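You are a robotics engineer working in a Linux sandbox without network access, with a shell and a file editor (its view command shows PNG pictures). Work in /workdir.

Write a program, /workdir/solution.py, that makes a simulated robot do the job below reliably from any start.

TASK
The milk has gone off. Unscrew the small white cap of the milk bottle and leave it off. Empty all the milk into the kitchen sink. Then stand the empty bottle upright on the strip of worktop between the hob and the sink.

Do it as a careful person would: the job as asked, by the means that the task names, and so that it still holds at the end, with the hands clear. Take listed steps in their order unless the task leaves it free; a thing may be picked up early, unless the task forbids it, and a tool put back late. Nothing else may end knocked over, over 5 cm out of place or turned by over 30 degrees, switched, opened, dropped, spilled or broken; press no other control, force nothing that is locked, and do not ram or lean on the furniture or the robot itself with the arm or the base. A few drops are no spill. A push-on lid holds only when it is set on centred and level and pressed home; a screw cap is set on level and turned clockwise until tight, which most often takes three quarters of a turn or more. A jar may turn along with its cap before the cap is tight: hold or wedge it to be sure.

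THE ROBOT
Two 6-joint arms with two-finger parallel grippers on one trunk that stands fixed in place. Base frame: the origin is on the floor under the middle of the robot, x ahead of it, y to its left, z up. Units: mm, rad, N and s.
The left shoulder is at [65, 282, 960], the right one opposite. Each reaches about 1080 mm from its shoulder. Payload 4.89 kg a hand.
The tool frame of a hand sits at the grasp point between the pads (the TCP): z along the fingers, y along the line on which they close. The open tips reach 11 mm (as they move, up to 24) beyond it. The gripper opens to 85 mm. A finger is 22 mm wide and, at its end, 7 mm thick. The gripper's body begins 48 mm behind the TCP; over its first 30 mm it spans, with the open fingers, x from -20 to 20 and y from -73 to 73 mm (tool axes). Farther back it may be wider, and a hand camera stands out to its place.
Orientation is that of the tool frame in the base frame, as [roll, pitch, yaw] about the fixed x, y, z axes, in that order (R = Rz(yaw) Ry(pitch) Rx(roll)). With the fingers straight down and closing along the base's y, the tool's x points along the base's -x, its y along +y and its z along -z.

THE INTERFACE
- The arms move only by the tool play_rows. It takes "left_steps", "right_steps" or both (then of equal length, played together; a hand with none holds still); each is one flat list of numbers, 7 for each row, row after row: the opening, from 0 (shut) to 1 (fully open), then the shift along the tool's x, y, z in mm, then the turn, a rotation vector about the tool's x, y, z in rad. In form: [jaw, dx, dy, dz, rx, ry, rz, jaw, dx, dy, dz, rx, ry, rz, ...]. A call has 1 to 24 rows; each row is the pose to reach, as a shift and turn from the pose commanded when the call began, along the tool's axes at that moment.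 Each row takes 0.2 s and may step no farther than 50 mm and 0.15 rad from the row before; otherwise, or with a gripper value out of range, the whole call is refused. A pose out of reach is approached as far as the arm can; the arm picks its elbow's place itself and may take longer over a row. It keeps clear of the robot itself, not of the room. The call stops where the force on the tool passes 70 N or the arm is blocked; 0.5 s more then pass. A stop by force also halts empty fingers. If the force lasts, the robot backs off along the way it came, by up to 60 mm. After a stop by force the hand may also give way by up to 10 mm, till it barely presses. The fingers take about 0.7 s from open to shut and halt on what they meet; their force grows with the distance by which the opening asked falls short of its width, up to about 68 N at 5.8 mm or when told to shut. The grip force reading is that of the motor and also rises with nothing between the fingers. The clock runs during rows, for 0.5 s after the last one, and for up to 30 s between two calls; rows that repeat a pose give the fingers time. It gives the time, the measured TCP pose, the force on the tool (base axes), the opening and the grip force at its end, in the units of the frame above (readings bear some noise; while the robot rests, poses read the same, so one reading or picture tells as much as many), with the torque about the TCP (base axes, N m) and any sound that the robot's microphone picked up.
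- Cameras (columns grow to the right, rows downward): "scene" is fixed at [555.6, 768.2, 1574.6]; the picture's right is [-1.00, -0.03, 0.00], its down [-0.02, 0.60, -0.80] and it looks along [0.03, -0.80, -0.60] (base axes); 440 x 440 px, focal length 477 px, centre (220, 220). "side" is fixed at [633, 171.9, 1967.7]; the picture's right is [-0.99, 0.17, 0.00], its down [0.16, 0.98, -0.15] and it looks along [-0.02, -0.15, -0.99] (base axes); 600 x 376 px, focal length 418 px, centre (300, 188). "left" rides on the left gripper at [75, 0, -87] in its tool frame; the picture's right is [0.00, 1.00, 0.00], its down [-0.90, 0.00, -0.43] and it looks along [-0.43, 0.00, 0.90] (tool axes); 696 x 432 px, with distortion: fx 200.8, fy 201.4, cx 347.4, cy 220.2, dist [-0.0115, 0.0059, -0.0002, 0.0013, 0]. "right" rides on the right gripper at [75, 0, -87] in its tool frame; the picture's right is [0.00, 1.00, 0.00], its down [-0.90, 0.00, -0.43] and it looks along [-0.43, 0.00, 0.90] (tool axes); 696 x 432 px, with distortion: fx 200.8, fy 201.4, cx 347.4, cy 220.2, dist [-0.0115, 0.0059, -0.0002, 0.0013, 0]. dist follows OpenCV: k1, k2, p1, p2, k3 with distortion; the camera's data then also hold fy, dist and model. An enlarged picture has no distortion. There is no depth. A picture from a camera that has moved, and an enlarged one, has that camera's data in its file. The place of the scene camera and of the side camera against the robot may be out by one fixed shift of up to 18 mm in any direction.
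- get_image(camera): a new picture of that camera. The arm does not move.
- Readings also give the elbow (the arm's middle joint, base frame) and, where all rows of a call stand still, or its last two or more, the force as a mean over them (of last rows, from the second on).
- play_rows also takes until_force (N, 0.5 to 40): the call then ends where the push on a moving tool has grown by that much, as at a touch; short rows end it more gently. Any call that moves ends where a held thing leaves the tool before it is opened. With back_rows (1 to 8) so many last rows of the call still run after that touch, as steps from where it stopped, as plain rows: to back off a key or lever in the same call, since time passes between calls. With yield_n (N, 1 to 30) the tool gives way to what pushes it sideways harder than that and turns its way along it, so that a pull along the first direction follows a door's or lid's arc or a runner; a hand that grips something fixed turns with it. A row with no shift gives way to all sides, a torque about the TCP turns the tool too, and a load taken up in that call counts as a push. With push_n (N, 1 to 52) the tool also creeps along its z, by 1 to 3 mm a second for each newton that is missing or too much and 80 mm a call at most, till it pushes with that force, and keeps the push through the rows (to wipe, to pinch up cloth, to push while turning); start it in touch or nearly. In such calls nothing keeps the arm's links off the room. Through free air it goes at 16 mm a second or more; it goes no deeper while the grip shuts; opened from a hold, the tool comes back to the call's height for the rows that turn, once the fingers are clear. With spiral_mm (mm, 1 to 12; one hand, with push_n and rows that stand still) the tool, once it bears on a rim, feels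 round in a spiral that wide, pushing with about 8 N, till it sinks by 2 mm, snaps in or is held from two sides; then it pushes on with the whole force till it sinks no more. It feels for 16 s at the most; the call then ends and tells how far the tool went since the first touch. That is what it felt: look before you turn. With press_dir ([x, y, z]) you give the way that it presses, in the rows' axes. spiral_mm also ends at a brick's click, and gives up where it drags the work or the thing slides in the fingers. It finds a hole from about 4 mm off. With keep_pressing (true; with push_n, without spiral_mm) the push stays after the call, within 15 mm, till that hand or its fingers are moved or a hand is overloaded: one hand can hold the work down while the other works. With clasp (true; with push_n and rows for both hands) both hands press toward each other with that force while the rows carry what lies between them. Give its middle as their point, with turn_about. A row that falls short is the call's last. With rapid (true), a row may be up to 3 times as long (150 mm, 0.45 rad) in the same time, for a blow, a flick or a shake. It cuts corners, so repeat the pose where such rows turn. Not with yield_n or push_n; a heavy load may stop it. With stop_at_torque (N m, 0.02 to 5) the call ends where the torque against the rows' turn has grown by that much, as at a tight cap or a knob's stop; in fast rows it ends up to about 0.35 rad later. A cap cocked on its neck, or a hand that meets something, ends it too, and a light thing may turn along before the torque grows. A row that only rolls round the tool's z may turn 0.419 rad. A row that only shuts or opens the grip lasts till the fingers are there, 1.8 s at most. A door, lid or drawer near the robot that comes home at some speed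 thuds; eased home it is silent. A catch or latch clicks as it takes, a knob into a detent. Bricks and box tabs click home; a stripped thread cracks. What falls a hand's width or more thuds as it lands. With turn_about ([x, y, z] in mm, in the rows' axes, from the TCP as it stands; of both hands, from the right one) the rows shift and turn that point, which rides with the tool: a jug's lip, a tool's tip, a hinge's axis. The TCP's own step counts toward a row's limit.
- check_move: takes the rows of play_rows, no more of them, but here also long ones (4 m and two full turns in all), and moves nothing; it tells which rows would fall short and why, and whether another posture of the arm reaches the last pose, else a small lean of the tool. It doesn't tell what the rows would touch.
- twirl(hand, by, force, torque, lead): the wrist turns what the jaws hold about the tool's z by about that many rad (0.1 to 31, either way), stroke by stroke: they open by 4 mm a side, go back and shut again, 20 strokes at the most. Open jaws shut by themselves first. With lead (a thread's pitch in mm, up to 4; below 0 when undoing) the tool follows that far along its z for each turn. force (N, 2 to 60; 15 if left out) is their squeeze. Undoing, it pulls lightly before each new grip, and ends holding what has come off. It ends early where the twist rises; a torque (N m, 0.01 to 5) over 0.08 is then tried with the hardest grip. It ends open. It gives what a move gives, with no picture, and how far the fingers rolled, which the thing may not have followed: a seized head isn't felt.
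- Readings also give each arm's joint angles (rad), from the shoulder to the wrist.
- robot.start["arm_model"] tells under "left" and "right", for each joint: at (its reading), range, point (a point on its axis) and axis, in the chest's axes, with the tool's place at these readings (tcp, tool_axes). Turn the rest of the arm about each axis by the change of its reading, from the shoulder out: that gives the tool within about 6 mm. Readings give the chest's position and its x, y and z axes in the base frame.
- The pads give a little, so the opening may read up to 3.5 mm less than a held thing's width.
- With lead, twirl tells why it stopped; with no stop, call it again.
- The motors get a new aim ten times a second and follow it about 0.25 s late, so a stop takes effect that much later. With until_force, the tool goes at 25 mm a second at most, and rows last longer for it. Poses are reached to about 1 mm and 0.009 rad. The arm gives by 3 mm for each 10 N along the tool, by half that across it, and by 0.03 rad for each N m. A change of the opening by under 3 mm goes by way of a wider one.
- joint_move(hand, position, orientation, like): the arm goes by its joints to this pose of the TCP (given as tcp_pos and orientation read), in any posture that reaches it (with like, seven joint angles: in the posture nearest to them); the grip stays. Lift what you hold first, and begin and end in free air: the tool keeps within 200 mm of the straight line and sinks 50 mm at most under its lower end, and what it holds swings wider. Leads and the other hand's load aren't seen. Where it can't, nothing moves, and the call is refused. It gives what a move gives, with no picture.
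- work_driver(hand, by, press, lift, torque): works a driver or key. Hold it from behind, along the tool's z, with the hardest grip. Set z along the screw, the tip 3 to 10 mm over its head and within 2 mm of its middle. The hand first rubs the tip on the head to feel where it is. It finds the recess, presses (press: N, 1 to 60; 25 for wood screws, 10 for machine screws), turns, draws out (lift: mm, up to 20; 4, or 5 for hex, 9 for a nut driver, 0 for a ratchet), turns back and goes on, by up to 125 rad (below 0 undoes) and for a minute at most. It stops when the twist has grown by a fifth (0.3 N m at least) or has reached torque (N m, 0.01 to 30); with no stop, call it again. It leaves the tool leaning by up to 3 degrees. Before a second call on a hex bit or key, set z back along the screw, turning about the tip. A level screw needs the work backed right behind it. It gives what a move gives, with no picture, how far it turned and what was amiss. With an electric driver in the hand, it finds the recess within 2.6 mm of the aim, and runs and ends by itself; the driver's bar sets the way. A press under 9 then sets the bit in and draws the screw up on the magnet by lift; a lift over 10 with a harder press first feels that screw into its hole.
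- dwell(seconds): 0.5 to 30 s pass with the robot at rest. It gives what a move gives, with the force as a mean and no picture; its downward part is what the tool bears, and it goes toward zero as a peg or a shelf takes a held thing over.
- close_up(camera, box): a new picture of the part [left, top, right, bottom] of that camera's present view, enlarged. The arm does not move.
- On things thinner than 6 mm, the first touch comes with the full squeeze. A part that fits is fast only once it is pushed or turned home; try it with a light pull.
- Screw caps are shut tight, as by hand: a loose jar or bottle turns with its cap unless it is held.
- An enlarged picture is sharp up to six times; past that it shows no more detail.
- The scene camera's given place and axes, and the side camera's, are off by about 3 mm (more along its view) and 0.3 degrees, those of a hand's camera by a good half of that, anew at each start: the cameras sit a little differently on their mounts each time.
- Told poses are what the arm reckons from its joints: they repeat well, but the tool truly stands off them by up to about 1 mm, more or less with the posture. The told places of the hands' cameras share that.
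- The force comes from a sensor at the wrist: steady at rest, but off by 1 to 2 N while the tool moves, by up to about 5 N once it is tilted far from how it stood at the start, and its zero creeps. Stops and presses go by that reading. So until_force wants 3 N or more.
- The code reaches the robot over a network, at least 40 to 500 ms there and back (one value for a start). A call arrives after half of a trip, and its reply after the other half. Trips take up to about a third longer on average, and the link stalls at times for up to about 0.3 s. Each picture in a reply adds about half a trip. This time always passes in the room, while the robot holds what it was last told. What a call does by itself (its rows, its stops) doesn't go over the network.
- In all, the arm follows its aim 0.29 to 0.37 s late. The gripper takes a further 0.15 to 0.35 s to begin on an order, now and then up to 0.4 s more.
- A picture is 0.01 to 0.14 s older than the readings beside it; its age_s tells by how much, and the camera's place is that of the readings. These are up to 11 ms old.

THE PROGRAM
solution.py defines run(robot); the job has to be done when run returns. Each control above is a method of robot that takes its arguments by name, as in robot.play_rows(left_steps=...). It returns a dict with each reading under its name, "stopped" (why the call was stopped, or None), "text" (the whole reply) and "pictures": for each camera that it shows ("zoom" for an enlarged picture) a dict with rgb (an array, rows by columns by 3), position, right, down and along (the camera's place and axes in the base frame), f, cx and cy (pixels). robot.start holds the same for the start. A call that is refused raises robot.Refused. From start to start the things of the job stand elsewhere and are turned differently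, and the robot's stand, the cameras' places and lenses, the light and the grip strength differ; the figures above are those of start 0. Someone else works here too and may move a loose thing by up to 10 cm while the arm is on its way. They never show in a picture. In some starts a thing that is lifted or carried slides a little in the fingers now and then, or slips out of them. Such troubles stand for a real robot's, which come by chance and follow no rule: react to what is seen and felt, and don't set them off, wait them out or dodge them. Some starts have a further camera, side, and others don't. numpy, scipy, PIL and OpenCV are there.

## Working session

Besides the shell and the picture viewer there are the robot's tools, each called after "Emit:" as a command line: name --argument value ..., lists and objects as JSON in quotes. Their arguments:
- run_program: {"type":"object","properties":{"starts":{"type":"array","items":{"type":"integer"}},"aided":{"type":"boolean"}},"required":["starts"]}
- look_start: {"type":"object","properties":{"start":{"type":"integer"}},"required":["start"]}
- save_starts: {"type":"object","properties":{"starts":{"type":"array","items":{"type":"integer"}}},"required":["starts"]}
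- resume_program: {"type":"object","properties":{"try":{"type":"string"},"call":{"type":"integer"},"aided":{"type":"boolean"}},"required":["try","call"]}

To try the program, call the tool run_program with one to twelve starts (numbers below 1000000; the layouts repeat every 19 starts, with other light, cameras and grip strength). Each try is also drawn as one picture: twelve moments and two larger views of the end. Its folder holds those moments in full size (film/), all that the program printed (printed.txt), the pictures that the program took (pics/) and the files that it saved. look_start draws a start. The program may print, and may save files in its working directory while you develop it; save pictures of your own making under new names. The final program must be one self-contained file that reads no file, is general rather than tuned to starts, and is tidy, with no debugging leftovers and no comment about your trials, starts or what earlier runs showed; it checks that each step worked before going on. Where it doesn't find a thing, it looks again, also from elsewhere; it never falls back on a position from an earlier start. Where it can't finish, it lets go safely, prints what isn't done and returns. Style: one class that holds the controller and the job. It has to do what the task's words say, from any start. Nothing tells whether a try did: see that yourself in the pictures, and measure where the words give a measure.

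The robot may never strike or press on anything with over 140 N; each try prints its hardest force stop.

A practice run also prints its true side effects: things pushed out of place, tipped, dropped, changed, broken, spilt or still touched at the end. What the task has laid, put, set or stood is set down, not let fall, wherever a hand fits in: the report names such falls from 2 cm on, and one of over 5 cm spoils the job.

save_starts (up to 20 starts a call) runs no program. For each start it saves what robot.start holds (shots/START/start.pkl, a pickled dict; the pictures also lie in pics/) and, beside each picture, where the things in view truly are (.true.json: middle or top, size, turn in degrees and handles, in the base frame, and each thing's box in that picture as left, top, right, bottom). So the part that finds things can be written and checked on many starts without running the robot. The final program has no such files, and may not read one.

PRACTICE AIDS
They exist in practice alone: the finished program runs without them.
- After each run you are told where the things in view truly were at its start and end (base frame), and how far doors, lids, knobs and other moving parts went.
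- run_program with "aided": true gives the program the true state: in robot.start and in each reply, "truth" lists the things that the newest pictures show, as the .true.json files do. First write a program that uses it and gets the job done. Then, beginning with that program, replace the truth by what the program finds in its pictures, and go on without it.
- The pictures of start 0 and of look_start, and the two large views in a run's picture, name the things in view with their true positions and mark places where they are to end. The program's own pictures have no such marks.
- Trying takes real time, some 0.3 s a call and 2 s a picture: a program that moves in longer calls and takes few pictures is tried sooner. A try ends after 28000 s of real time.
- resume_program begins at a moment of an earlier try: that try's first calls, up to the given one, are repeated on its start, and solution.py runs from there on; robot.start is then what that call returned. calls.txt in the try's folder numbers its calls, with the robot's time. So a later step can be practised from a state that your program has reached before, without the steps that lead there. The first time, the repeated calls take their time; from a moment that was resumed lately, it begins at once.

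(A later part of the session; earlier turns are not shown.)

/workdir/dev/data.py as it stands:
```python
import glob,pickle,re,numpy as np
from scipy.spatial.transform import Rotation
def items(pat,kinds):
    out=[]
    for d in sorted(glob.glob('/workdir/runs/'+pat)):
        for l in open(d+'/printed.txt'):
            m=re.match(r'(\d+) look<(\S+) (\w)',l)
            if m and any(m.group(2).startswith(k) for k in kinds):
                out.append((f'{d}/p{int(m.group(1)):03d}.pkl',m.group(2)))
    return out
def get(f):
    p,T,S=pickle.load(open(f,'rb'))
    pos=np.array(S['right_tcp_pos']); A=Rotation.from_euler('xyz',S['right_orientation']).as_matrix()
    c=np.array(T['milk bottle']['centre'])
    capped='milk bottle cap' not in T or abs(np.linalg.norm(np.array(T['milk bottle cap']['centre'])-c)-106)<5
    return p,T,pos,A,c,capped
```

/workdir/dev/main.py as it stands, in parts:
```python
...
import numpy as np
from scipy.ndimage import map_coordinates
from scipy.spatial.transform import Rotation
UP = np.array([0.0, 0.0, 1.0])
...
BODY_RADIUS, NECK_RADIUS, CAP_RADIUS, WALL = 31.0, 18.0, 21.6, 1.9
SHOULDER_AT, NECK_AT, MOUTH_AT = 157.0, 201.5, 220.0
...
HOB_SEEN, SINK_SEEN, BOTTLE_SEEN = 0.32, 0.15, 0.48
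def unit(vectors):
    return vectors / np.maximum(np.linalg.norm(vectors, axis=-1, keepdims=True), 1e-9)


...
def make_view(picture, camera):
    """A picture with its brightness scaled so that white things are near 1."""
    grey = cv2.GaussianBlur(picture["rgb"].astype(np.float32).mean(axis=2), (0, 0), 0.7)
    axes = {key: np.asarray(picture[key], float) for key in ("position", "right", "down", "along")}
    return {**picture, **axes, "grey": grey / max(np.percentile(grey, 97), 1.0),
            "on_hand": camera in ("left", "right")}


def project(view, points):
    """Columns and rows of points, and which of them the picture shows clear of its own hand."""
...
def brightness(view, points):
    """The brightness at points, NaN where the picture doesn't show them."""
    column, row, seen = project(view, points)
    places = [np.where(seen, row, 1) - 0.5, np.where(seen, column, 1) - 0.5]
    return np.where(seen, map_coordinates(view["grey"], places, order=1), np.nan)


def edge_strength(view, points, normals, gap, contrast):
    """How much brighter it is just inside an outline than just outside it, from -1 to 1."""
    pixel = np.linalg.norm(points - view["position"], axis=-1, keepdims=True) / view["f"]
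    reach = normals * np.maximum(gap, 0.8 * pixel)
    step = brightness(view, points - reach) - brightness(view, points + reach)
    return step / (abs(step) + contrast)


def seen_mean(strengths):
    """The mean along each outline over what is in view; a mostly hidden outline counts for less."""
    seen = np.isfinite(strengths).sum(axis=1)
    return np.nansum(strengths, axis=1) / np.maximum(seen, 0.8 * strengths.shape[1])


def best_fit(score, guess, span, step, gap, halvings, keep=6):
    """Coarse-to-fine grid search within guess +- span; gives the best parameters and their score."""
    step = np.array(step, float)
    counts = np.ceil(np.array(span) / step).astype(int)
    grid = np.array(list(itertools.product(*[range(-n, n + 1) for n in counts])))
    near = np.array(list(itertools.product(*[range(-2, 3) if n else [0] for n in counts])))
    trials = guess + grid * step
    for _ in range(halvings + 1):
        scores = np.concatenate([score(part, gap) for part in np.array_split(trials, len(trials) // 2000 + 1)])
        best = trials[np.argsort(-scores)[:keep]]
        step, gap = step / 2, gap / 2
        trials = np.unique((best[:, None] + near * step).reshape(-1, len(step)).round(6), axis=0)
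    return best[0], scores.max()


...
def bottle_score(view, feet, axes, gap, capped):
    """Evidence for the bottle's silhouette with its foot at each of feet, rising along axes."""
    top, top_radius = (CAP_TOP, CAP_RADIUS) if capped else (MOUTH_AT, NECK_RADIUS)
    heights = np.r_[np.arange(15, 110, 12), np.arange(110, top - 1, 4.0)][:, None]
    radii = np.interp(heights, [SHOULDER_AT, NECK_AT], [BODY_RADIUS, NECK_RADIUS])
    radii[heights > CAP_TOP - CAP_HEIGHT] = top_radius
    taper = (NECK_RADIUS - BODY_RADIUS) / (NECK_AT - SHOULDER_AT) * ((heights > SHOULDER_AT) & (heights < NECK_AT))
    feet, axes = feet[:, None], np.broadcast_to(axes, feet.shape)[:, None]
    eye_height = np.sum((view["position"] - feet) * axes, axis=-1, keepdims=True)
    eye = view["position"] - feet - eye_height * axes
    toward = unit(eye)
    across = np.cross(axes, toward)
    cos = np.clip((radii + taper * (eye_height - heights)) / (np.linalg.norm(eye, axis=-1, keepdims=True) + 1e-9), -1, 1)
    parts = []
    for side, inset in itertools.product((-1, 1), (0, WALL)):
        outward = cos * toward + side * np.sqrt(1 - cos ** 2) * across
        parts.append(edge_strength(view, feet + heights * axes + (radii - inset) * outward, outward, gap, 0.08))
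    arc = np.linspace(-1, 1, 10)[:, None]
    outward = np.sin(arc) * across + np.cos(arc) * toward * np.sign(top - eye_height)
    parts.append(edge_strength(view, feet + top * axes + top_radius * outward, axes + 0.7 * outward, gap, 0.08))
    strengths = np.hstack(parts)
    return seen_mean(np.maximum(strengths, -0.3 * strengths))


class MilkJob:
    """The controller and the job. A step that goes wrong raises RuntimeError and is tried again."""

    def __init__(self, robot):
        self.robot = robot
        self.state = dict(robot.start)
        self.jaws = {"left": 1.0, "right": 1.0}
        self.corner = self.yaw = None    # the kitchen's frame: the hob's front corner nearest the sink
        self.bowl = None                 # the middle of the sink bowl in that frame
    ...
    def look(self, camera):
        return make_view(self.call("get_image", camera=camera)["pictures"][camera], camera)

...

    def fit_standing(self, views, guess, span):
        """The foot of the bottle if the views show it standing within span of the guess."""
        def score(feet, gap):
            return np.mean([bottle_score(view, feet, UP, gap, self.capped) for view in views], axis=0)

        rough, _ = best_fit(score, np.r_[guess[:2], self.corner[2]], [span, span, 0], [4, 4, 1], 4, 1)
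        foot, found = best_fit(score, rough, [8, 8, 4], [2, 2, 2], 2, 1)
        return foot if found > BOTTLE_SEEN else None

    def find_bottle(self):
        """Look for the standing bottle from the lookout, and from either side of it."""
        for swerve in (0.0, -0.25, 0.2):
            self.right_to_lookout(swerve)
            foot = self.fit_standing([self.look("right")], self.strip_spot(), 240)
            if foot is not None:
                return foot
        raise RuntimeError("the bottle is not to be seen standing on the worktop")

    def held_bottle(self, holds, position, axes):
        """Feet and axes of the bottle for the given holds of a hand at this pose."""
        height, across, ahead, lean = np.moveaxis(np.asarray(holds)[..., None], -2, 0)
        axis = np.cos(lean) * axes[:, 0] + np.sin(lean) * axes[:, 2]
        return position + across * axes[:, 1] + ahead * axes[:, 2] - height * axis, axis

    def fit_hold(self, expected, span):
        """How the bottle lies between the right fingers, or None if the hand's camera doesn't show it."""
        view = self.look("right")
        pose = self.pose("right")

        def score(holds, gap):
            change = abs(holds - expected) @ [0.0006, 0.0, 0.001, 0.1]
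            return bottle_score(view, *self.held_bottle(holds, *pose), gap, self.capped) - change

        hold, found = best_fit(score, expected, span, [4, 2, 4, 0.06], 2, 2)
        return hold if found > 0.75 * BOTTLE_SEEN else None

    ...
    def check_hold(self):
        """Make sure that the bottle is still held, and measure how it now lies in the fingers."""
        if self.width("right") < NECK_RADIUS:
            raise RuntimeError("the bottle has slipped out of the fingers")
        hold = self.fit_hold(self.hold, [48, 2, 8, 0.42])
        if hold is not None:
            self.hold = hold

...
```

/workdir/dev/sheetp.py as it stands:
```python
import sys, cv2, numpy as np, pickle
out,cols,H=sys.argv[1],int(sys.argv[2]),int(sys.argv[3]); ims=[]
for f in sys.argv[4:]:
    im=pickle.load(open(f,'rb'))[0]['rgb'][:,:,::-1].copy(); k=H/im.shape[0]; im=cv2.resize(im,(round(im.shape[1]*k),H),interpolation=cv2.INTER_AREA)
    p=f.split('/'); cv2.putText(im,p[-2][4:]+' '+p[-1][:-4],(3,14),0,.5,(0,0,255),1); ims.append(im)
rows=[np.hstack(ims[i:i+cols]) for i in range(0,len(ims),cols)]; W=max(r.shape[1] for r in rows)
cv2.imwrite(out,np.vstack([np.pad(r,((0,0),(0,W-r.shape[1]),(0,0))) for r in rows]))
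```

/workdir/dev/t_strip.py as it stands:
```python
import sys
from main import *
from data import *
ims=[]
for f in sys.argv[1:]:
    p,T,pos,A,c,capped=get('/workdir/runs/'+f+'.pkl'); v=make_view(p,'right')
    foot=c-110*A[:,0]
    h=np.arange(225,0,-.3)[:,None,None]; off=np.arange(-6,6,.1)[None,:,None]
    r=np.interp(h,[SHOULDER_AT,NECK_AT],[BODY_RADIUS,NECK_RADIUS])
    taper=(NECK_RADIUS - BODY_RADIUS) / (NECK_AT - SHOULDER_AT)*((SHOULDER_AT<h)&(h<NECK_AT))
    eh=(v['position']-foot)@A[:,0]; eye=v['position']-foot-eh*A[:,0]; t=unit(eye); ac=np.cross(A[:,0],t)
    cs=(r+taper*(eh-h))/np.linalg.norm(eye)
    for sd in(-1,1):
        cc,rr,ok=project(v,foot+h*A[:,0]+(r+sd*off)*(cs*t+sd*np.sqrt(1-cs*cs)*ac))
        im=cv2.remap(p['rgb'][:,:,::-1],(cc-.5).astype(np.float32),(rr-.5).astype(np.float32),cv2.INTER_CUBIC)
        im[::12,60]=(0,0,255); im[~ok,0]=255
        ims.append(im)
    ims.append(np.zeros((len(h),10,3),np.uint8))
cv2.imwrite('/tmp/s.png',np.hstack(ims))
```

View /tmp/s.png

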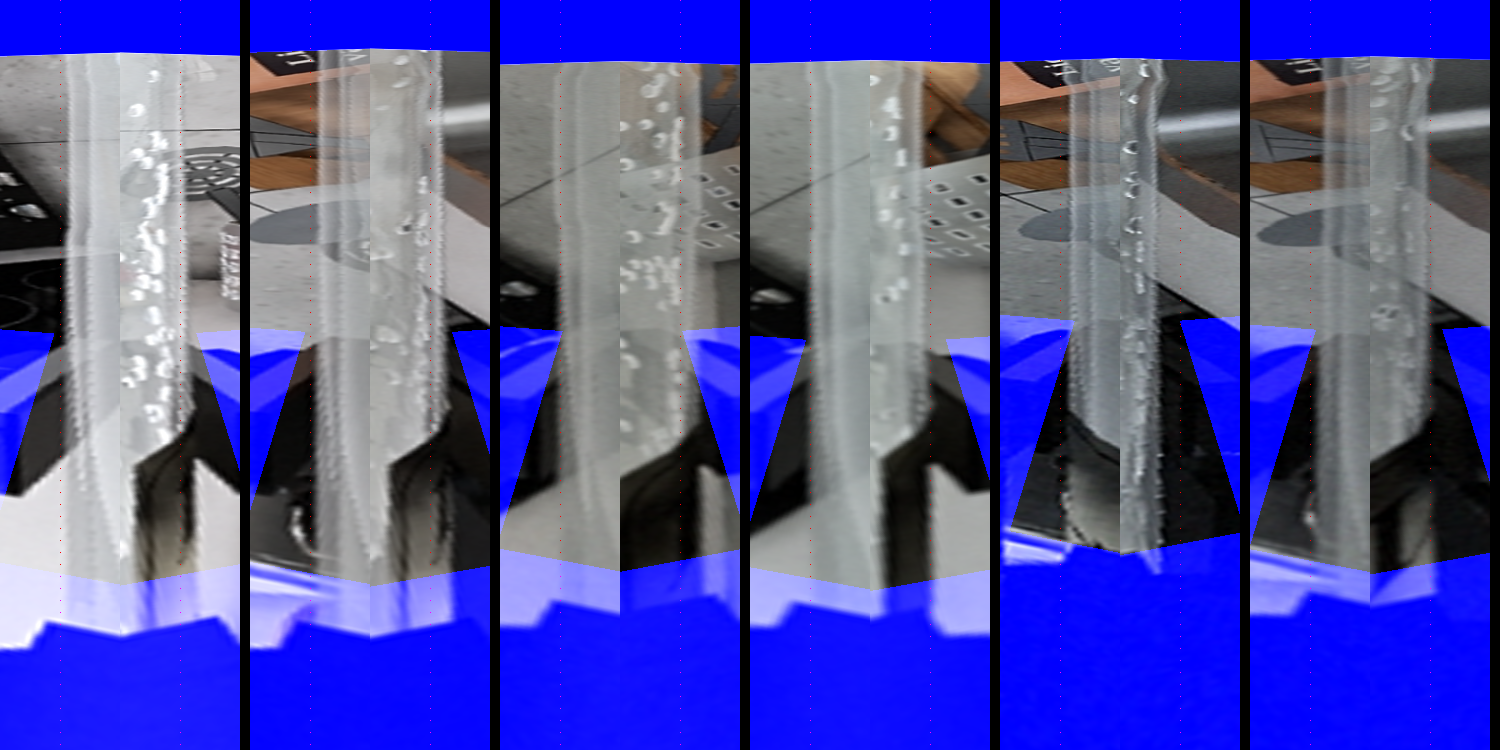

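```bash
cd /workdir/dev && cat > t_var.py <<'EOF'
import main as M, sys, time
from main import *
from data import *
from multiprocessing import Pool
from scipy.ndimage import minimum_filter1d, maximum_filter1d, uniform_filter1d
np.set_printoptions(precision=2,suppress=True,linewidth=200)
hard='12/p050 12/p052 12/p060 12/p073 13/p039 13/p045 13/p047 13/p053 13/p055 13/p063 13/p065 13/p067 14/p053 17/p074 17/p064 19/p043 19/p066 20/p045 20/p047 20/p061 20/p063 20/p067 3/p047 3/p065 3/p067 7/p057 7/p061 7/p063 7/p065 7/p067 9/p051 9/p053'.split()
def steps(view,feet,axes,gap,heights):
    heights=heights[:,None]
    radii = np.interp(heights, [SHOULDER_AT, NECK_AT], [BODY_RADIUS, NECK_RADIUS])
    taper = (NECK_RADIUS - BODY_RADIUS) / (NECK_AT - SHOULDER_AT) * ((heights > SHOULDER_AT) & (heights < NECK_AT))
    feet, axes = feet[:, None], np.broadcast_to(axes, feet.shape)[:, None]
    eye_height = np.sum((view["position"] - feet) * axes, axis=-1, keepdims=True)
    eye = view["position"] - feet - eye_height * axes
    toward = unit(eye); across = np.cross(axes, toward)
    cos = np.clip((radii + taper * (eye_height - heights)) / (np.linalg.norm(eye, axis=-1, keepdims=True) + 1e-9), -1, 1)
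    parts=[]
    for side, inset in itertools.product((-1, 1), (0, WALL)):
        o = cos * toward + side * np.sqrt(1 - cos ** 2) * across
        P=feet + heights * axes + (radii - inset) * o
        parts.append((brightness(view,P-gap*o)-brightness(view,P+gap*o)).astype(np.float32))
    return np.stack(parts,1)
variants=[(c,n,neg) for c in (.08,.04,.02) for n in (1,2,3,4) for neg in (0,.3,.6)]
def one(n):
    p,T,pos,A,c,capped=get(f'/workdir/runs/009_start{n}.pkl'); v=make_view(p,'right'); tr=(c-pos)@A; true=np.array([110-tr[0],tr[1],tr[2],0])
    G=np.array(list(itertools.product(np.arange(-12,30,2.),np.arange(-1.5,1.6,.5),np.arange(-4,7,1.),np.arange(-.39,.13,.03))))
    H=G+[true[0],0,true[2]/2,0]
    S=[]
    for part in np.array_split(H,20):
        st=steps(v,*MilkJob.held_bottle(None,part,pos,A),0.5,np.r_[np.arange(15,110,12),np.arange(110,219,4.)])
        row=[]
        for c,k,neg in variants:
            s=st/(abs(st)+c); ok=np.isfinite(s); s=np.nan_to_num(s)
            lo=minimum_filter1d(s,k,axis=-1); hi=maximum_filter1d(s,k,axis=-1)
            s=np.maximum(lo,-neg*hi)
            row.append(s.sum((1,2))/np.maximum(ok.sum((1,2)),.8*ok[0].size))
        S.append(np.array(row))
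    S=np.hstack(S)
    good=(abs(G[:,0])<=4)&(abs(G[:,3])<.04); bad=(abs(G[:,0])>9)|(abs(G[:,3])>.1)
    return np.stack([S[:,good].max(1),S[:,bad].max(1)])
with Pool(2) as P: R=np.array(P.map(one,hard))
for i,vv in enumerate(variants):
    m=(R[:,0,i]-R[:,1,i])/R[:,0,i]
    print(vv,'true %.2f min %.2f'%(R[:,0,i].mean(),R[:,0,i].min()),'margin mean %.3f min %.3f neg %d'%(m.mean(),m.min(),(m<0).sum()))
EOF
time python t_var.py
```

```text
(0.08, 1, 0) true 0.50 min 0.42 margin mean 0.118 min 0.030 neg 0
(0.08, 1, 0.3) true 0.51 min 0.45 margin mean 0.106 min 0.038 neg 0
(0.08, 1, 0.6) true 0.53 min 0.48 margin mean 0.092 min 0.019 neg 0
(0.08, 2, 0) true 0.42 min 0.36 margin mean 0.187 min 0.079 neg 0
(0.08, 2, 0.3) true 0.42 min 0.36 margin mean 0.205 min 0.103 neg 0
(0.08, 2, 0.6) true 0.42 min 0.36 margin mean 0.216 min 0.094 neg 0
(0.08, 3, 0) true 0.37 min 0.30 margin mean 0.235 min 0.130 neg 0
(0.08, 3, 0.3) true 0.35 min 0.28 margin mean 0.282 min 0.141 neg 0
(0.08, 3, 0.6) true 0.34 min 0.27 margin mean 0.312 min 0.167 neg 0
(0.08, 4, 0) true 0.33 min 0.25 margin mean 0.275 min 0.134 neg 0
(0.08, 4, 0.3) true 0.30 min 0.22 margin mean 0.358 min 0.189 neg 0
(0.08, 4, 0.6) true 0.28 min 0.19 margin mean 0.405 min 0.231 neg 0
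(0.04, 1, 0) true 0.61 min 0.53 margin mean 0.111 min 0.020 neg 0
(0.04, 1, 0.3) true 0.63 min 0.56 margin mean 0.097 min 0.024 neg 0
(0.04, 1, 0.6) true 0.65 min 0.59 margin mean 0.082 min 0.023 neg 0
(0.04, 2, 0) true 0.53 min 0.45 margin mean 0.179 min 0.061 neg 0
(0.04, 2, 0.3) true 0.52 min 0.46 margin mean 0.197 min 0.100 neg 0
(0.04, 2, 0.6) true 0.52 min 0.45 margin mean 0.204 min 0.097 neg 0
(0.04, 3, 0) true 0.47 min 0.39 margin mean 0.226 min 0.130 neg 0
(0.04, 3, 0.3) true 0.45 min 0.37 margin mean 0.271 min 0.163 neg 0
(0.04, 3, 0.6) true 0.43 min 0.34 margin mean 0.304 min 0.149 neg 0
(0.04, 4, 0) true 0.42 min 0.33 margin mean 0.264 min 0.149 neg 0
(0.04, 4, 0.3) true 0.38 min 0.28 margin mean 0.346 min 0.204 neg 0
(0.04, 4, 0.6) true 0.36 min 0.25 margin mean 0.407 min 0.202 neg 0
(0.02, 1, 0) true 0.70 min 0.62 margin mean 0.102 min 0.011 neg 0
(0.02, 1, 0.3) true 0.72 min 0.65 margin mean 0.086 min 0.015 neg 0
(0.02, 1, 0.6) true 0.75 min 0.69 margin mean 0.069 min 0.021 neg 0
(0.02, 2, 0) true 0.62 min 0.53 margin mean 0.168 min 0.053 neg 0
(0.02, 2, 0.3) true 0.61 min 0.53 margin mean 0.185 min 0.096 neg 0
(0.02, 2, 0.6) true 0.61 min 0.52 margin mean 0.190 min 0.087 neg 0
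(0.02, 3, 0) true 0.55 min 0.47 margin mean 0.214 min 0.101 neg 0
(0.02, 3, 0.3) true 0.53 min 0.43 margin mean 0.259 min 0.128 neg 0
(0.02, 3, 0.6) true 0.51 min 0.41 margin mean 0.292 min 0.121 neg 0
(0.02, 4, 0) true 0.50 min 0.40 margin mean 0.251 min 0.092 neg 0
(0.02, 4, 0.3) true 0.46 min 0.35 margin mean 0.331 min 0.180 neg 0
(0.02, 4, 0.6) true 0.43 min 0.30 margin mean 0.399 min 0.181 neg 0
real	1m4.101s
user	2m4.115s
sys	0m0.450s
```

```bash
cd /workdir/dev && python - <<'EOF'
s=open('main.py').read()
s=s.replace("from scipy.ndimage import map_coordinates","from scipy.ndimage import map_coordinates, minimum_filter1d")
s=s.replace("""    counts = np.ceil(np.array(span) / step).astype(int)
    grid = np.array(list(itertools.product(*[range(-n, n + 1) for n in counts])))
    near = np.array(list(itertools.product(*[range(-2, 3) if n else [0] for n in counts])))
""","""    counts = np.round(np.array(span) / step).astype(int)
    grid = np.array(list(itertools.product(*[range(-n, n + 1) for n in counts])))
    near = np.array(list(itertools.product(*[range(-2, 3) if free else [0] for free in span])))
""")
old=s[s.index("    parts = []\n    for side, inset"):s.index("class MilkJob")]
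new='''    parts = []
    for side, inset in itertools.product((-1, 1), (0, WALL)):
        outward = cos * toward + side * np.sqrt(1 - cos ** 2) * across
        parts.append(unbroken_edge(view, feet + heights * axes + (radii - inset) * outward, outward, gap))
    arc = np.linspace(-1, 1, 20)[:, None]
    outward = np.sin(arc) * across + np.cos(arc) * toward * np.sign(top - eye_height)
    parts.append(unbroken_edge(view, feet + top * axes + top_radius * outward, axes + 0.7 * outward, gap))
    return seen_mean(np.hstack(parts))


'''
s=s.replace(old,new)
s=s.replace('''def seen_mean(strengths):''','''def unbroken_edge(view, points, normals, gap):
    """The strength of edges that run on through neighbouring points; one that is darker inside counts less."""
    strengths = edge_strength(view, points, normals, gap, 0.05)
    lighter, darker = (minimum_filter1d(np.nan_to_num(sign * strengths, nan=1.0), 3) for sign in (1, -0.5))
    return np.where(np.isnan(strengths), np.nan, np.maximum(lighter, darker))


def seen_mean(strengths):''')
old=s[s.index("    def fit_standing"):s.index("    def find_bottle")]
new='''    def fit_standing(self, view, guess, span):
        """The foot of the bottle if the view shows it standing within span of the guess."""
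        def score(feet, gap):
            return bottle_score(view, feet, UP, gap, self.capped)

        rough, _ = best_fit(score, np.r_[guess[:2], self.corner[2]], [span, span, 0], [4, 4, 1], 4, 1)
        away = unit((rough - view["position"]) * [1, 1, 0])
        axes = np.array([away, np.cross(UP, away), UP])
        shift, found = best_fit(lambda t, gap: score(rough + t @ axes, gap), 0.0, [40, 3, 9], [4, 1, 3], 1.5, 2)
        return rough + shift @ axes if found > BOTTLE_SEEN else None

'''
s=s.replace(old,new)
s=s.replace('self.fit_standing([self.look("right")]','self.fit_standing(self.look("right")')
s=s.replace("best_fit(score, expected, span, [4, 2, 4, 0.06], 2, 2)","best_fit(score, expected, span, [4, 1, 2, 0.04], 1, 1)")
s=s.replace("self.fit_hold(self.hold, [48, 2, 8, 0.42])","self.fit_hold(self.hold, [52, 0.4, 10, 0.4])")
open('main.py','w').write(s)
EOF
cat > t_stand.py <<'EOF'
import main as M, sys, time
from main import *
from data import *
from multiprocessing import Pool
np.set_printoptions(precision=2,suppress=True,linewidth=200)
I=[i for i in items(sys.argv[1]+'_start*',['find_bottle','approach','stand_bottle']) if not re.search(r'009_start18/p0[2-6]',i[0])]
class R: start={}
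last=[]
bf=M.best_fit
def best_fit(*a,**k):
    r=bf(*a,**k); last.append(r[1]); return r
M.best_fit=best_fit; M.BOTTLE_SEEN=-1
def one(a):
    f,k=a
    p,T,pos,A,c,capped=get(f); v=make_view(p,'right'); j=MilkJob(R()); j.capped=capped
    rng=np.random.default_rng(abs(hash(f))%1000)
    j.corner=np.array([0,0,910+rng.choice([-6,6])]); t=time.time()
    foot=j.fit_standing(v,c+rng.normal(size=3)*20,240 if 'find' in k else 130); t=time.time()-t
    G=np.array(list(itertools.product(np.arange(-240,240,5.),np.arange(-240,240,5.),[0])))+c-[0,0,110]
    ray=unit((c-v['position'])*[1,1,0]); G=G[abs(unit((G-v['position'])*[1,1,0])@np.cross(UP,ray))>60/np.linalg.norm(c-v['position'])]
    return np.r_[(foot-c+[0,0,110])@np.array([ray,np.cross(UP,ray),UP]).T,last[-1],bottle_score(v,G,UP,.4,capped).max(),t]
with Pool(2) as P: Rr=np.array(P.map(one,I))
for kind in ('find','approach','stand'):
    X=np.array([r for (f,k),r in zip(I,Rr) if k.startswith(kind)]); print(kind,len(X),'mean',X.mean(0),'min',X.min(0),'max',X.max(0))
EOF
python t_stand.py 009
cat > t_hold.py <<'EOF'
import main as M, sys, time
from main import *
from data import *
from multiprocessing import Pool
np.set_printoptions(precision=2,suppress=True,linewidth=200)
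I=items(sys.argv[1]+'_start*',['fit_hold<check'])
def one(a):
    f,k=a
    p,T,pos,A,c,capped=get(f); v=make_view(p,'right'); tr=(c-pos)@A; true=np.array([110-tr[0],tr[1],tr[2],0])
    sc=lambda h,gap: bottle_score(v,*MilkJob.held_bottle(None,h,pos,A),gap,capped)
    h0,s0=best_fit(sc,true,[4,3,6,0],[4,1,2,.04],1,1)
    rng=np.random.default_rng(abs(hash(f))%1000)
    t=time.time()
    e=h0+rng.uniform(-1,1,4)*[30,.3,5,.2]
    h,s=best_fit(sc,e,[52,.4,10,.4],[4,1,2,.04],1,1)
    return np.r_[h-true,s,s0,time.time()-t]
with Pool(2) as P: R=np.array(P.map(one,I))
print(len(R),'mean',R.mean(0),'sd',R.std(0),'min',R.min(0))
for (f,k),r in zip(I,R):
    if abs(r[0])>6 or abs(r[3])>.06: print(f[-20:],r)
EOF
python t_hold.py 009
```

```text
find 16 mean [ 2.54 -1.08 -1.12  0.76  0.28  0.76] min [-10.49  -4.28  -7.5    0.52   0.23   0.71] max [17.05  2.1   3.    0.86  0.33  0.81]
approach 58 mean [ 2.15  0.11 -0.88  0.61  0.24  0.29] min [-11.29  -2.21  -4.5    0.43   0.14   0.25] max [64.18  6.9   6.    0.77  0.44  0.35]
stand 12 mean [10.8   1.28 -0.19  0.59  0.25  0.29] min [-11.22  -0.54  -5.25   0.48   0.2    0.27] max [63.29  5.03  5.25  0.74  0.31  0.32]
219 mean [ 0.39  0.49  1.55 -0.01  0.43  0.42  0.44] sd [2.07 0.93 2.88 0.03 0.07 0.07 0.04] min [-3.95 -2.49 -4.58 -0.27  0.19  0.18  0.36]
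009_start12/p060.pkl [ 7.34  0.85  2.11 -0.1   0.23  0.37  0.43]
009_start13/p045.pkl [ 3.98  0.84  1.45 -0.07  0.32  0.38  0.42]
009_start13/p063.pkl [ 9.05  0.79  0.58 -0.16  0.28  0.39  0.46]
009_start17/p074.pkl [ 0.43  2.05 -0.12 -0.06  0.4   0.36  0.45]
009_start18/p100.pkl [-0.12  0.22  9.63 -0.27  0.19  0.18  0.46]
009_start18/p104.pkl [16.73  0.8  15.14 -0.1   0.19  0.24  0.45]
009_start18/p106.pkl [ 0.29 -0.09 12.69  0.09  0.21  0.27  0.5 ]
009_start18/p118.pkl [-2.26  0.91  8.71 -0.07  0.25  0.26  0.44]
009_start18/p120.pkl [-1.59  0.53  6.58 -0.06  0.27  0.25  0.42]
```

```bash
cd /workdir/dev && cat >> t_stand.py <<'EOF'
for (f,k),r in zip(I,Rr):
    if abs(r[0])>12 or r[3]<.48 or r[4]>.36: print(f[-20:],k[:8],r)
EOF
sed -i 's/abs(hash(f))%1000/sum(map(ord,f))/' t_stand.py t_hold.py; python t_stand.py 009; cd ..; python dev/sheetp.py /tmp/s2.png 2 432 runs/009_start18/p{091,118}.pkl;  grep -v '^\s*$' runs/009_start18/printed.txt | cut -c1-150 | sed -n 126,165p | grep -v '^[0-9]* look'
```

```text
find 16 mean [ 2.12 -1.02 -0.98  0.76  0.28  0.78] min [-10.74  -4.24  -6.75   0.52   0.23   0.7 ] max [15.    2.1   3.    0.86  0.33  0.94]
approach 58 mean [ 3.57  0.28 -0.49  0.62  0.24  0.3 ] min [-10.37  -2.49  -5.25   0.43   0.14   0.26] max [53.47  6.81  8.25  0.77  0.44  0.36]
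stand 12 mean [10.44  1.29 -0.31  0.6   0.25  0.29] min [-11.33  -1.81  -3.     0.46   0.2    0.27] max [53.41  6.8   5.25  0.74  0.31  0.3 ]
009_start12/p008.pkl find_bot [15.   -2.19 -6.75  0.8   0.27  0.78]
009_start12/p010.pkl approach [31.33  1.51  1.5   0.66  0.25  0.29]
009_start12/p015.pkl find_bot [12.89 -1.15 -6.    0.8   0.24  0.8 ]
009_start12/p019.pkl approach [29.7   1.97  3.    0.61  0.18  0.36]
009_start12/p021.pkl approach [20.24  2.28  1.5   0.56  0.16  0.3 ]
009_start13/p010.pkl approach [53.47  4.09  6.    0.65  0.2   0.28]
009_start13/p012.pkl approach [33.15  2.94  4.5   0.6   0.19  0.28]
009_start13/p086.pkl approach [51.41  4.65  8.25  0.46  0.32  0.28]
009_start13/p088.pkl approach [-6.83 -0.37 -4.5   0.45  0.38  0.28]
009_start13/p090.pkl approach [-2.19 -0.75 -3.    0.43  0.32  0.28]
009_start17/p010.pkl approach [44.86  3.13  6.    0.71  0.26  0.3 ]
009_start17/p091.pkl stand_bo [53.41  5.    3.    0.53  0.27  0.29]
009_start18/p010.pkl approach [36.15  3.21  6.    0.68  0.24  0.28]
009_start19/p083.pkl stand_bo [48.21  4.7   5.25  0.56  0.31  0.3 ]
009_start20/p012.pkl approach [31.44  3.21  4.5   0.65  0.25  0.31]
009_start20/p084.pkl approach [-8.56 -0.4  -3.    0.6   0.36  0.3 ]
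009_start20/p088.pkl approach [-8.8   0.78 -4.5   0.5   0.44  0.28]
009_start20/p090.pkl approach [ 0.33  0.76 -2.25  0.47  0.26  0.29]
/009_start3/p084.pkl stand_bo [52.71  6.8   1.5   0.46  0.2   0.29]
/009_start9/p012.pkl approach [49.5   6.81  6.    0.59  0.32  0.29]
      fit fit_standing [744.39, 242.36, 915.25] 0.58
68 move<approach_bottle<take_bottle r 107.2 [698.9, 202.3, 1015.1] [-0.3, 1.4, -0.7] 85.2 0.1 ('tle', [732, 229, 1020], 0)
      fit fit_standing [736.39, 232.36, 916.25] 0.7
      fit fit_standing [735.39, 231.36, 915.25] 0.68
70 move<approach_bottle<take_bottle r 110.6 [735.8, 231.4, 1015.5] [-0.4, 1.3, -0.3] 85.2 0.1 ('tle', [732, 229, 1020], 0)
      fit fit_hold [102.25, -5.0, 11.0, 0.0] 0.42
72 move<grip_bottle<take_bottle r 112.6 [740.9, 242.9, 1012.8] [-0.7, 0.9, -0.5] 85.2 0.1 ('tle', [732, 229, 1020], 0)
      fit fit_hold [103.51, -1.5, 3.0, 0.0] 0.43
74 load<grip_bottle<take_bottle r 114.3 [741.0, 242.9, 1012.8] [-0.8, 1.0, -0.2] 85.2 0.1 ('tle', [732, 229, 1020], 0)
75 set_jaws<grip_bottle<take_bottle r 116.5 [741.4, 243.0, 1012.9] [1.6, 1.2, -0.2] 61.6 73.6 ('tle', [729, 233, 1020], 0)
76 load<set_down<unscrew_cap r 118.0 [741.3, 243.2, 1012.8] [0.7, 1.6, -0.5] 61.6 72.8 ('tle', [729, 233, 1020], 0)
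77 set_jaws<unscrew_cap<remove_cap l 119.4 [591.7, 186.2, 1281.1] [1.4, -0.3, 0.4] 85.2 0.2 ('tle', [729, 233, 1020], 0) ('cap', [729, 233, 1127], 0)
78 move<unscrew_cap<remove_cap l 121.9 [743.7, 244.5, 1175.6] [-0.4, 0.1, 0.1] 85.2 0.0 ('tle', [729, 233, 1020], 0) ('cap', [729, 233, 1126], 0)
79 move<unscrew_cap<remove_cap l 124.5 [744.0, 244.2, 1137.0] [0.1, -0.1, 0.5] 85.2 0.0 ('tle', [729, 233, 1020], 0) ('cap', [729, 233, 1127], 0)
80 set_jaws<unscrew_cap<remove_cap l 127.0 [740.6, 240.5, 1141.2] [-11.8, -8.7, 11.8] 42.8 74.7 ('tle', [734, 237, 1022], 4) ('cap', [739, 242, 1128],
81 unscrew_cap<remove_cap l 153.8 [731.1, 233.1, 1150.6] [-0.4, 0.1, 0.0] 42.0 75.4 ('tle', [731, 232, 1020], 0) ('cap', [732, 233, 1136], 1)
   !! ['fingers rolled: -6.632', 'strokes: 3', 'stopped: it has come off its thread and is still held']
82 move<unscrew_cap<remove_cap l 156.0 [730.8, 233.1, 1172.8] [-0.3, 0.3, -0.4] 42.0 75.1 ('tle', [731, 232, 1020], 0) ('cap', [732, 233, 1158], 1)
83 move<put_cap_down<remove_cap l 159.3 [675.3, 310.0, 1172.5] [-0.3, -0.2, 0.3] 42.0 74.9 ('tle', [731, 232, 1020], 0) ('cap', [675, 309, 1158], 0)
84 move<put_cap_down<remove_cap l 162.7 [619.2, 386.7, 1172.6] [-0.4, 0.0, 0.0] 42.0 73.7 ('tle', [731, 232, 1020], 0) ('cap', [618, 387, 1162], 1)
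85 move<put_cap_down<remove_cap l 165.4 [618.5, 385.3, 954.6] [-0.4, 0.0, 0.6] 42.0 73.5 ('tle', [731, 232, 1020], 0) ('cap', [618, 385, 947], 1)
86 move<put_cap_down<remove_cap l 169.0 [619.1, 386.0, 932.8] [-0.4, 0.3, 1.0] 42.0 73.2 ('tle', [731, 232, 1020], 0) ('cap', [618, 386, 925], 1)
   !! ['stopped in row 14 (left hand): the force on the tool changed by as much as was asked; the commanded pose now l']
87 set_jaws<withdraw_left<remove_cap l 170.8 [619.1, 386.0, 932.8] [-0.3, 0.3, 0.6] 63.6 0.0 ('tle', [731, 232, 1020], 0) ('cap', [617, 385, 917], 0)
88 move<withdraw_left<remove_cap l 173.3 [618.9, 386.8, 1178.7] [-0.4, 0.3, -0.5] 63.6 0.1 ('tle', [731, 232, 1020], 0) ('cap', [617, 385, 917], 0)
89 move<left_to_lookout<withdraw_left l 175.7 [590.2, 187.0, 1283.0] [0.9, 0.1, 1.0] 85.2 0.0 ('tle', [731, 232, 1020], 0) ('cap', [617, 385, 917], 0)
90 move<lift<carry r 178.6 [744.8, 242.9, 1049.1] [-0.2, 1.0, -7.0] 59.6 74.7 ('tle', [732, 232, 1037], 1)
      fit fit_hold [116.51, -4.0, 3.0, 0.0] 0.38
92 move<lift<carry r 181.0 [744.7, 243.3, 1063.2] [0.0, 1.5, -6.7] 59.6 75.1 ('tle', [732, 233, 1051], 1)
      fit fit_hold [117.51, -4.0, 3.0, 0.0] 0.39
94 load<lift<carry r 182.8 [745.0, 243.3, 1062.8] [-0.3, 1.2, -6.5] 59.6 74.7 ('tle', [732, 233, 1051], 1)
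95 move<carry<empty_bottle r 186.6 [739.8, 173.8, 1063.1] [-0.5, 1.6, -6.8] 59.6 74.7 ('tle', [725, 166, 1051], 1)
      fit fit_hold [117.51, -3.5, 0.0, 0.02] 0.37
97 move<carry<empty_bottle r 190.5 [739.8, 117.2, 1064.5] [0.1, 1.9, -7.4] 59.6 74.3 ('tle', [725, 110, 1052], 1)
```

View /tmp/s2.png

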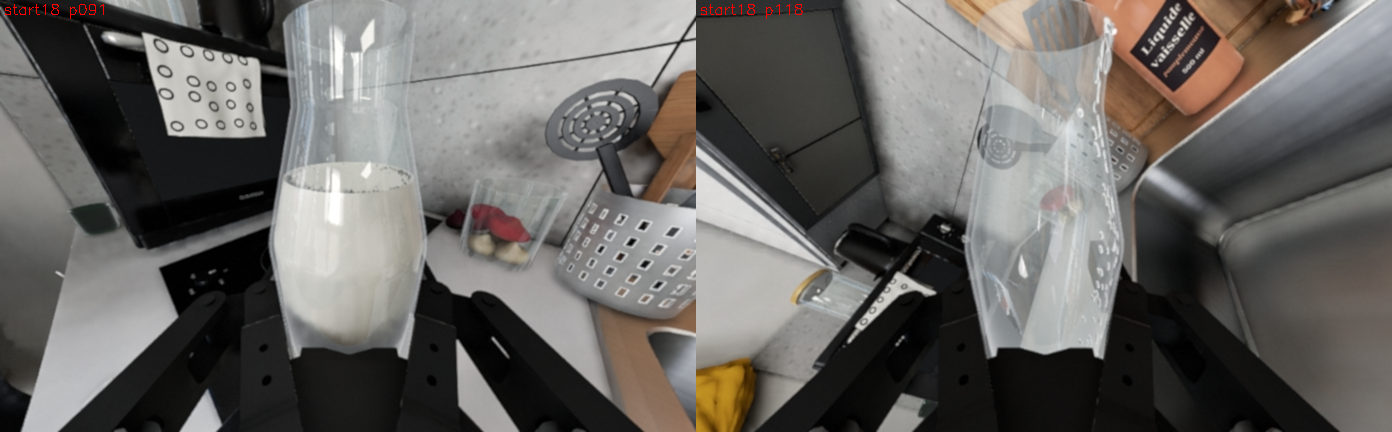

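```bash
cd /workdir/dev && python t_strip.py 009_start18/p071 009_start18/p073 009_start18/p091 009_start13/p010 009_start19/p083 009_start13/p090; cat > t_grip.py <<'EOF'
import main as M, sys, time
from main import *
from data import *
np.set_printoptions(precision=2,suppress=True,linewidth=200)
for f,k in items(sys.argv[1]+'_start*',['fit_hold<grip']):
    p,T,pos,A,c,capped=get(f); v=make_view(p,'right'); tr=(c-pos)@A; true=np.array([110-tr[0],tr[1],tr[2],0])
    sc=lambda h,gap: bottle_score(v,*MilkJob.held_bottle(None,h,pos,A),gap,capped)
    h0,s0=best_fit(sc,true,[4,3,6,0],[4,1,2,.04],1,1)
    t=time.time()
    h,s=best_fit(sc,np.array([100,0,0,0.]),[8,12,30,0],[4,1,2,.04],1,1)
    print(f[-20:],true,h-true,round(s,2),round(s0,2),round(time.time()-t,2))
EOF
python t_grip.py 009
```

```text
009_start11/p018.pkl [99.38 -1.22 -3.    0.  ] [2.62 1.22 2.   0.  ] 0.51 0.51 0.22
009_start12/p025.pkl [97.8  -0.54 -0.65  0.  ] [2.2  0.04 2.65 0.  ] 0.45 0.45 0.24
009_start13/p018.pkl [99.6  -1.43  1.69  0.  ] [ 0.4   1.93 -3.69  0.  ] 0.44 0.43 0.22
009_start13/p077.pkl [101.4   -0.16 -17.58   0.  ] [ 0.6   1.16 -0.42  0.  ] 0.3 0.3 0.24
009_start13/p092.pkl [97.7  -0.57  1.75  0.  ] [0.3  1.07 0.25 0.  ] 0.45 0.44 0.23
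009_start14/p018.pkl [99.1  -0.4  -1.86  0.  ] [ 0.9  -0.1   1.86  0.  ] 0.52 0.52 0.23
009_start17/p018.pkl [99.   -0.65  2.26  0.  ] [ 1.    0.65 -0.26  0.  ] 0.46 0.48 0.23
009_start17/p043.pkl [102.6    0.36   3.25   0.  ] [-0.6   0.64  0.75  0.  ] 0.51 0.48 0.24
009_start18/p071.pkl [105.5   -0.74  -4.43   0.  ] [-1.5   0.24  3.43  0.  ] 0.37 0.39 0.24
009_start18/p073.pkl [102.76   4.45 -15.88   0.  ] [-0.76  0.05  2.88  0.  ] 0.38 0.4 0.24
009_start19/p018.pkl [101.18  -1.28   5.09   0.  ] [-1.18  1.28 -4.09  0.  ] 0.45 0.45 0.23
/009_start2/p018.pkl [100.49   0.62   2.46   0.  ] [-2.49  0.38  0.54  0.  ] 0.49 0.47 0.2
009_start20/p018.pkl [97.8  -0.18  0.47  0.  ] [ 0.2  -1.32  1.53  0.  ] 0.44 0.43 0.22
009_start20/p077.pkl [100.8    0.19 -18.03   0.  ] [ 1.2  -0.69  2.03  0.  ] 0.29 0.35 0.22
009_start20/p092.pkl [98.3   0.34  0.28  0.  ] [ 1.7  -0.84  1.72  0.  ] 0.42 0.4 0.23
/009_start3/p018.pkl [98.32 -0.29 -2.78  0.  ] [ 1.68 -0.21  1.78  0.  ] 0.46 0.48 0.23
/009_start7/p018.pkl [102.7    0.03   2.4    0.  ] [-0.7   0.47 -3.4   0.  ] 0.51 0.51 0.23
/009_start9/p018.pkl [99.18  1.31 -4.66  0.  ] [ 0.82 -2.31  5.66  0.  ] 0.48 0.49 0.2
```

View /tmp/s.png

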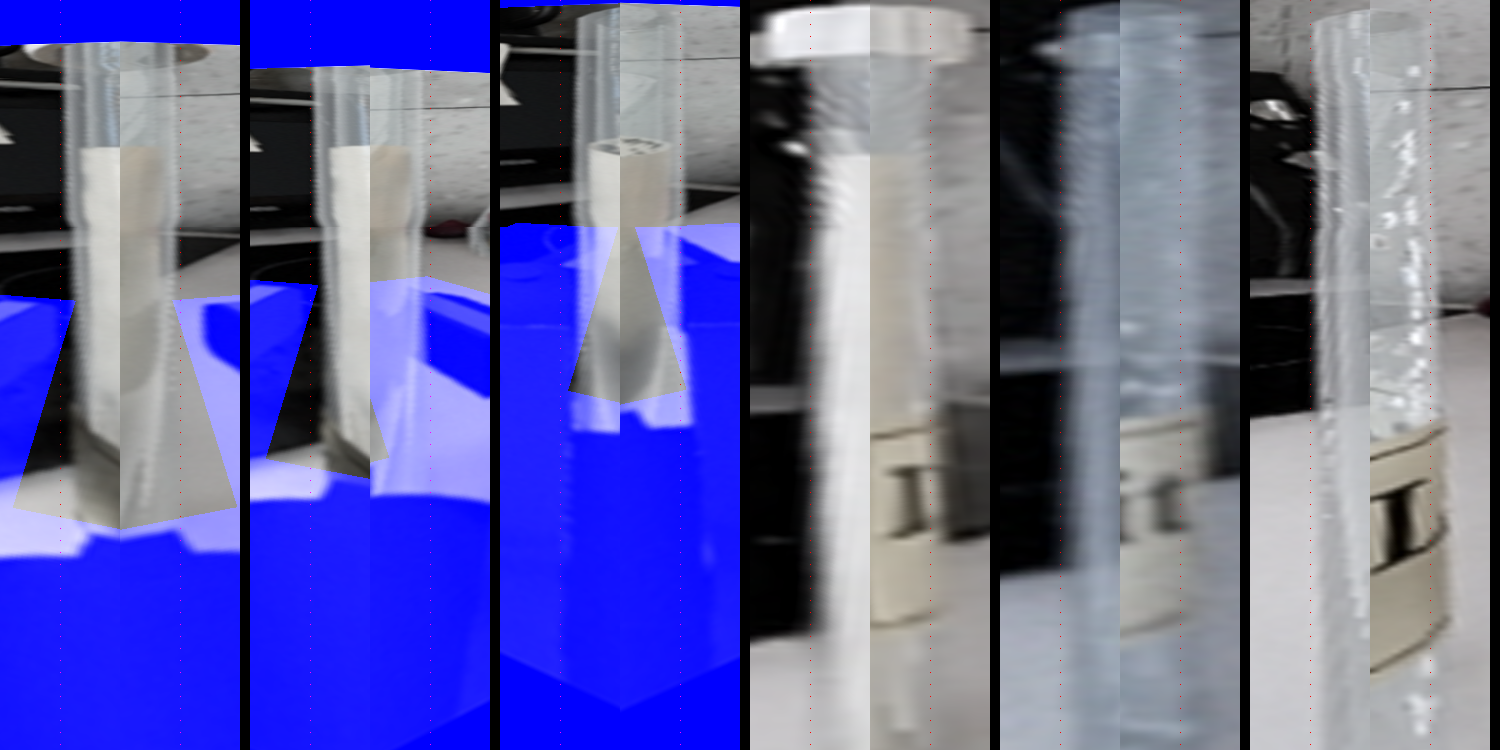

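```bash
cd /workdir/dev && sed -i 's/0.0, \[40, 3, 9\], \[4, 1, 3\], 1.5, 2)/0.0, [80, 9, 9], [4, 1, 3], 1, 1)/' main.py && python t_stand.py 009
```

```text
find 16 mean [ 2.62 -1.08 -1.12  0.76  0.28  0.89] min [-11.74  -4.23  -7.5    0.52   0.23   0.82] max [16.    2.12  3.    0.86  0.33  1.12]
approach 58 mean [ 0.01 -0.04 -1.11  0.62  0.24  0.44] min [-13.37  -2.49  -4.5    0.42   0.14   0.38] max [45.86  3.14  6.    0.77  0.44  0.58]
stand 12 mean [-6.29 -0.16 -1.75  0.61  0.25  0.43] min [-11.71  -1.62  -4.5    0.54   0.2    0.41] max [0.18 2.55 3.   0.73 0.31 0.44]
009_start12/p008.pkl find_bot [16.   -2.19 -7.5   0.8   0.27  0.87]
009_start12/p015.pkl find_bot [14.88 -1.42 -6.    0.8   0.24  0.84]
009_start12/p019.pkl approach [29.7   1.97  3.    0.61  0.18  0.58]
009_start12/p021.pkl approach [21.24  2.28  1.5   0.55  0.16  0.44]
009_start13/p012.pkl approach [33.15  2.94  4.5   0.6   0.19  0.44]
009_start13/p088.pkl approach [-8.83 -0.11 -4.5   0.44  0.38  0.42]
009_start13/p090.pkl approach [-1.19 -1.01 -1.5   0.42  0.32  0.44]
009_start17/p010.pkl approach [45.86  3.14  6.    0.71  0.26  0.41]
009_start18/p010.pkl approach [34.15  2.95  6.    0.68  0.24  0.42]
009_start18/p017.pkl approach [28.59  2.67  6.    0.67  0.24  0.39]
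009_start19/p012.pkl approach [-13.37  -1.3    0.     0.69   0.3    0.44]
/009_start2/p012.pkl approach [-12.17  -0.21  -1.5    0.71   0.32   0.44]
009_start20/p008.pkl find_bot [12.42 -1.3  -3.    0.76  0.27  0.87]
009_start20/p084.pkl approach [-8.56 -0.4  -3.    0.6   0.36  0.46]
009_start20/p088.pkl approach [-3.8   0.53 -3.    0.5   0.44  0.46]
009_start20/p090.pkl approach [ 0.33  1.01 -1.5   0.46  0.26  0.45]
/009_start9/p008.pkl find_bot [12.95  2.12 -4.5   0.69  0.33  0.91]
/009_start9/p016.pkl approach [ 6.54  2.17 -1.5   0.48  0.16  0.44]
```

```bash
cd /workdir/dev && cat > t_ov.py <<'EOF'
import main as M, sys
from main import *
from data import *
class R: start={}
ims=[]; pts=[]
es=M.unbroken_edge
for n in sys.argv[1:]:
    p,T,pos,A,c,capped=get(f'/workdir/runs/{n}.pkl'); v=make_view(p,'right'); j=MilkJob(R()); j.capped=capped; j.corner=np.array([0,0,916.])
    M.BOTTLE_SEEN=0; M.unbroken_edge=es
    foot=j.fit_standing(v,c,130)
    tf,ts=best_fit(lambda t,g:bottle_score(v,t,UP,g,capped),c-[0,0,110],[6,6,4],[1,1,1],1,1)
    print(n,foot-c,bottle_score(v,foot[None],UP,.5,capped),tf-c,ts)
    K=5; x0,y0=300,50
    im=cv2.resize(p['rgb'][y0:y0+230,x0:x0+95,::-1],None,fx=K,fy=K,interpolation=cv2.INTER_CUBIC)
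    for ft,col in((foot,(0,0,255)),(tf,(0,200,0))):
        def rec(view,P,N,g):
            cc,rr,ok=project(view,P)
            for a,b in zip(cc.ravel(),rr.ravel()): cv2.circle(im,(int((a-x0)*K),int((b-y0)*K)),1,col,-1)
            return es(view,P,N,g)
        M.unbroken_edge=rec; bottle_score(v,ft[None],UP,.5,capped)
    ims.append(im)
cv2.imwrite('/tmp/s.png',np.hstack(ims))
EOF
python t_ov.py 009_start13/p012 009_start17/p010 009_start18/p010 009_start12/p019
```

```text
009_start13/p012 [  23.00270232   24.83844813 -105.5       ] [0.59694248] [  -5.   -6. -113.] 0.5934782260801734
009_start17/p010 [  29.35688539   35.46930665 -104.        ] [0.71020229] [  -4.5   -7.  -111. ] 0.6574653997653868
009_start18/p010 [  31.91972977   33.38115224 -102.5       ] [0.68703489] [   0.5   -1.  -108. ] 0.6364418588033537
009_start12/p019 [  20.61771584   21.25449182 -107.        ] [0.6138789] [   1.   -1. -113.] 0.6116424188381289
```

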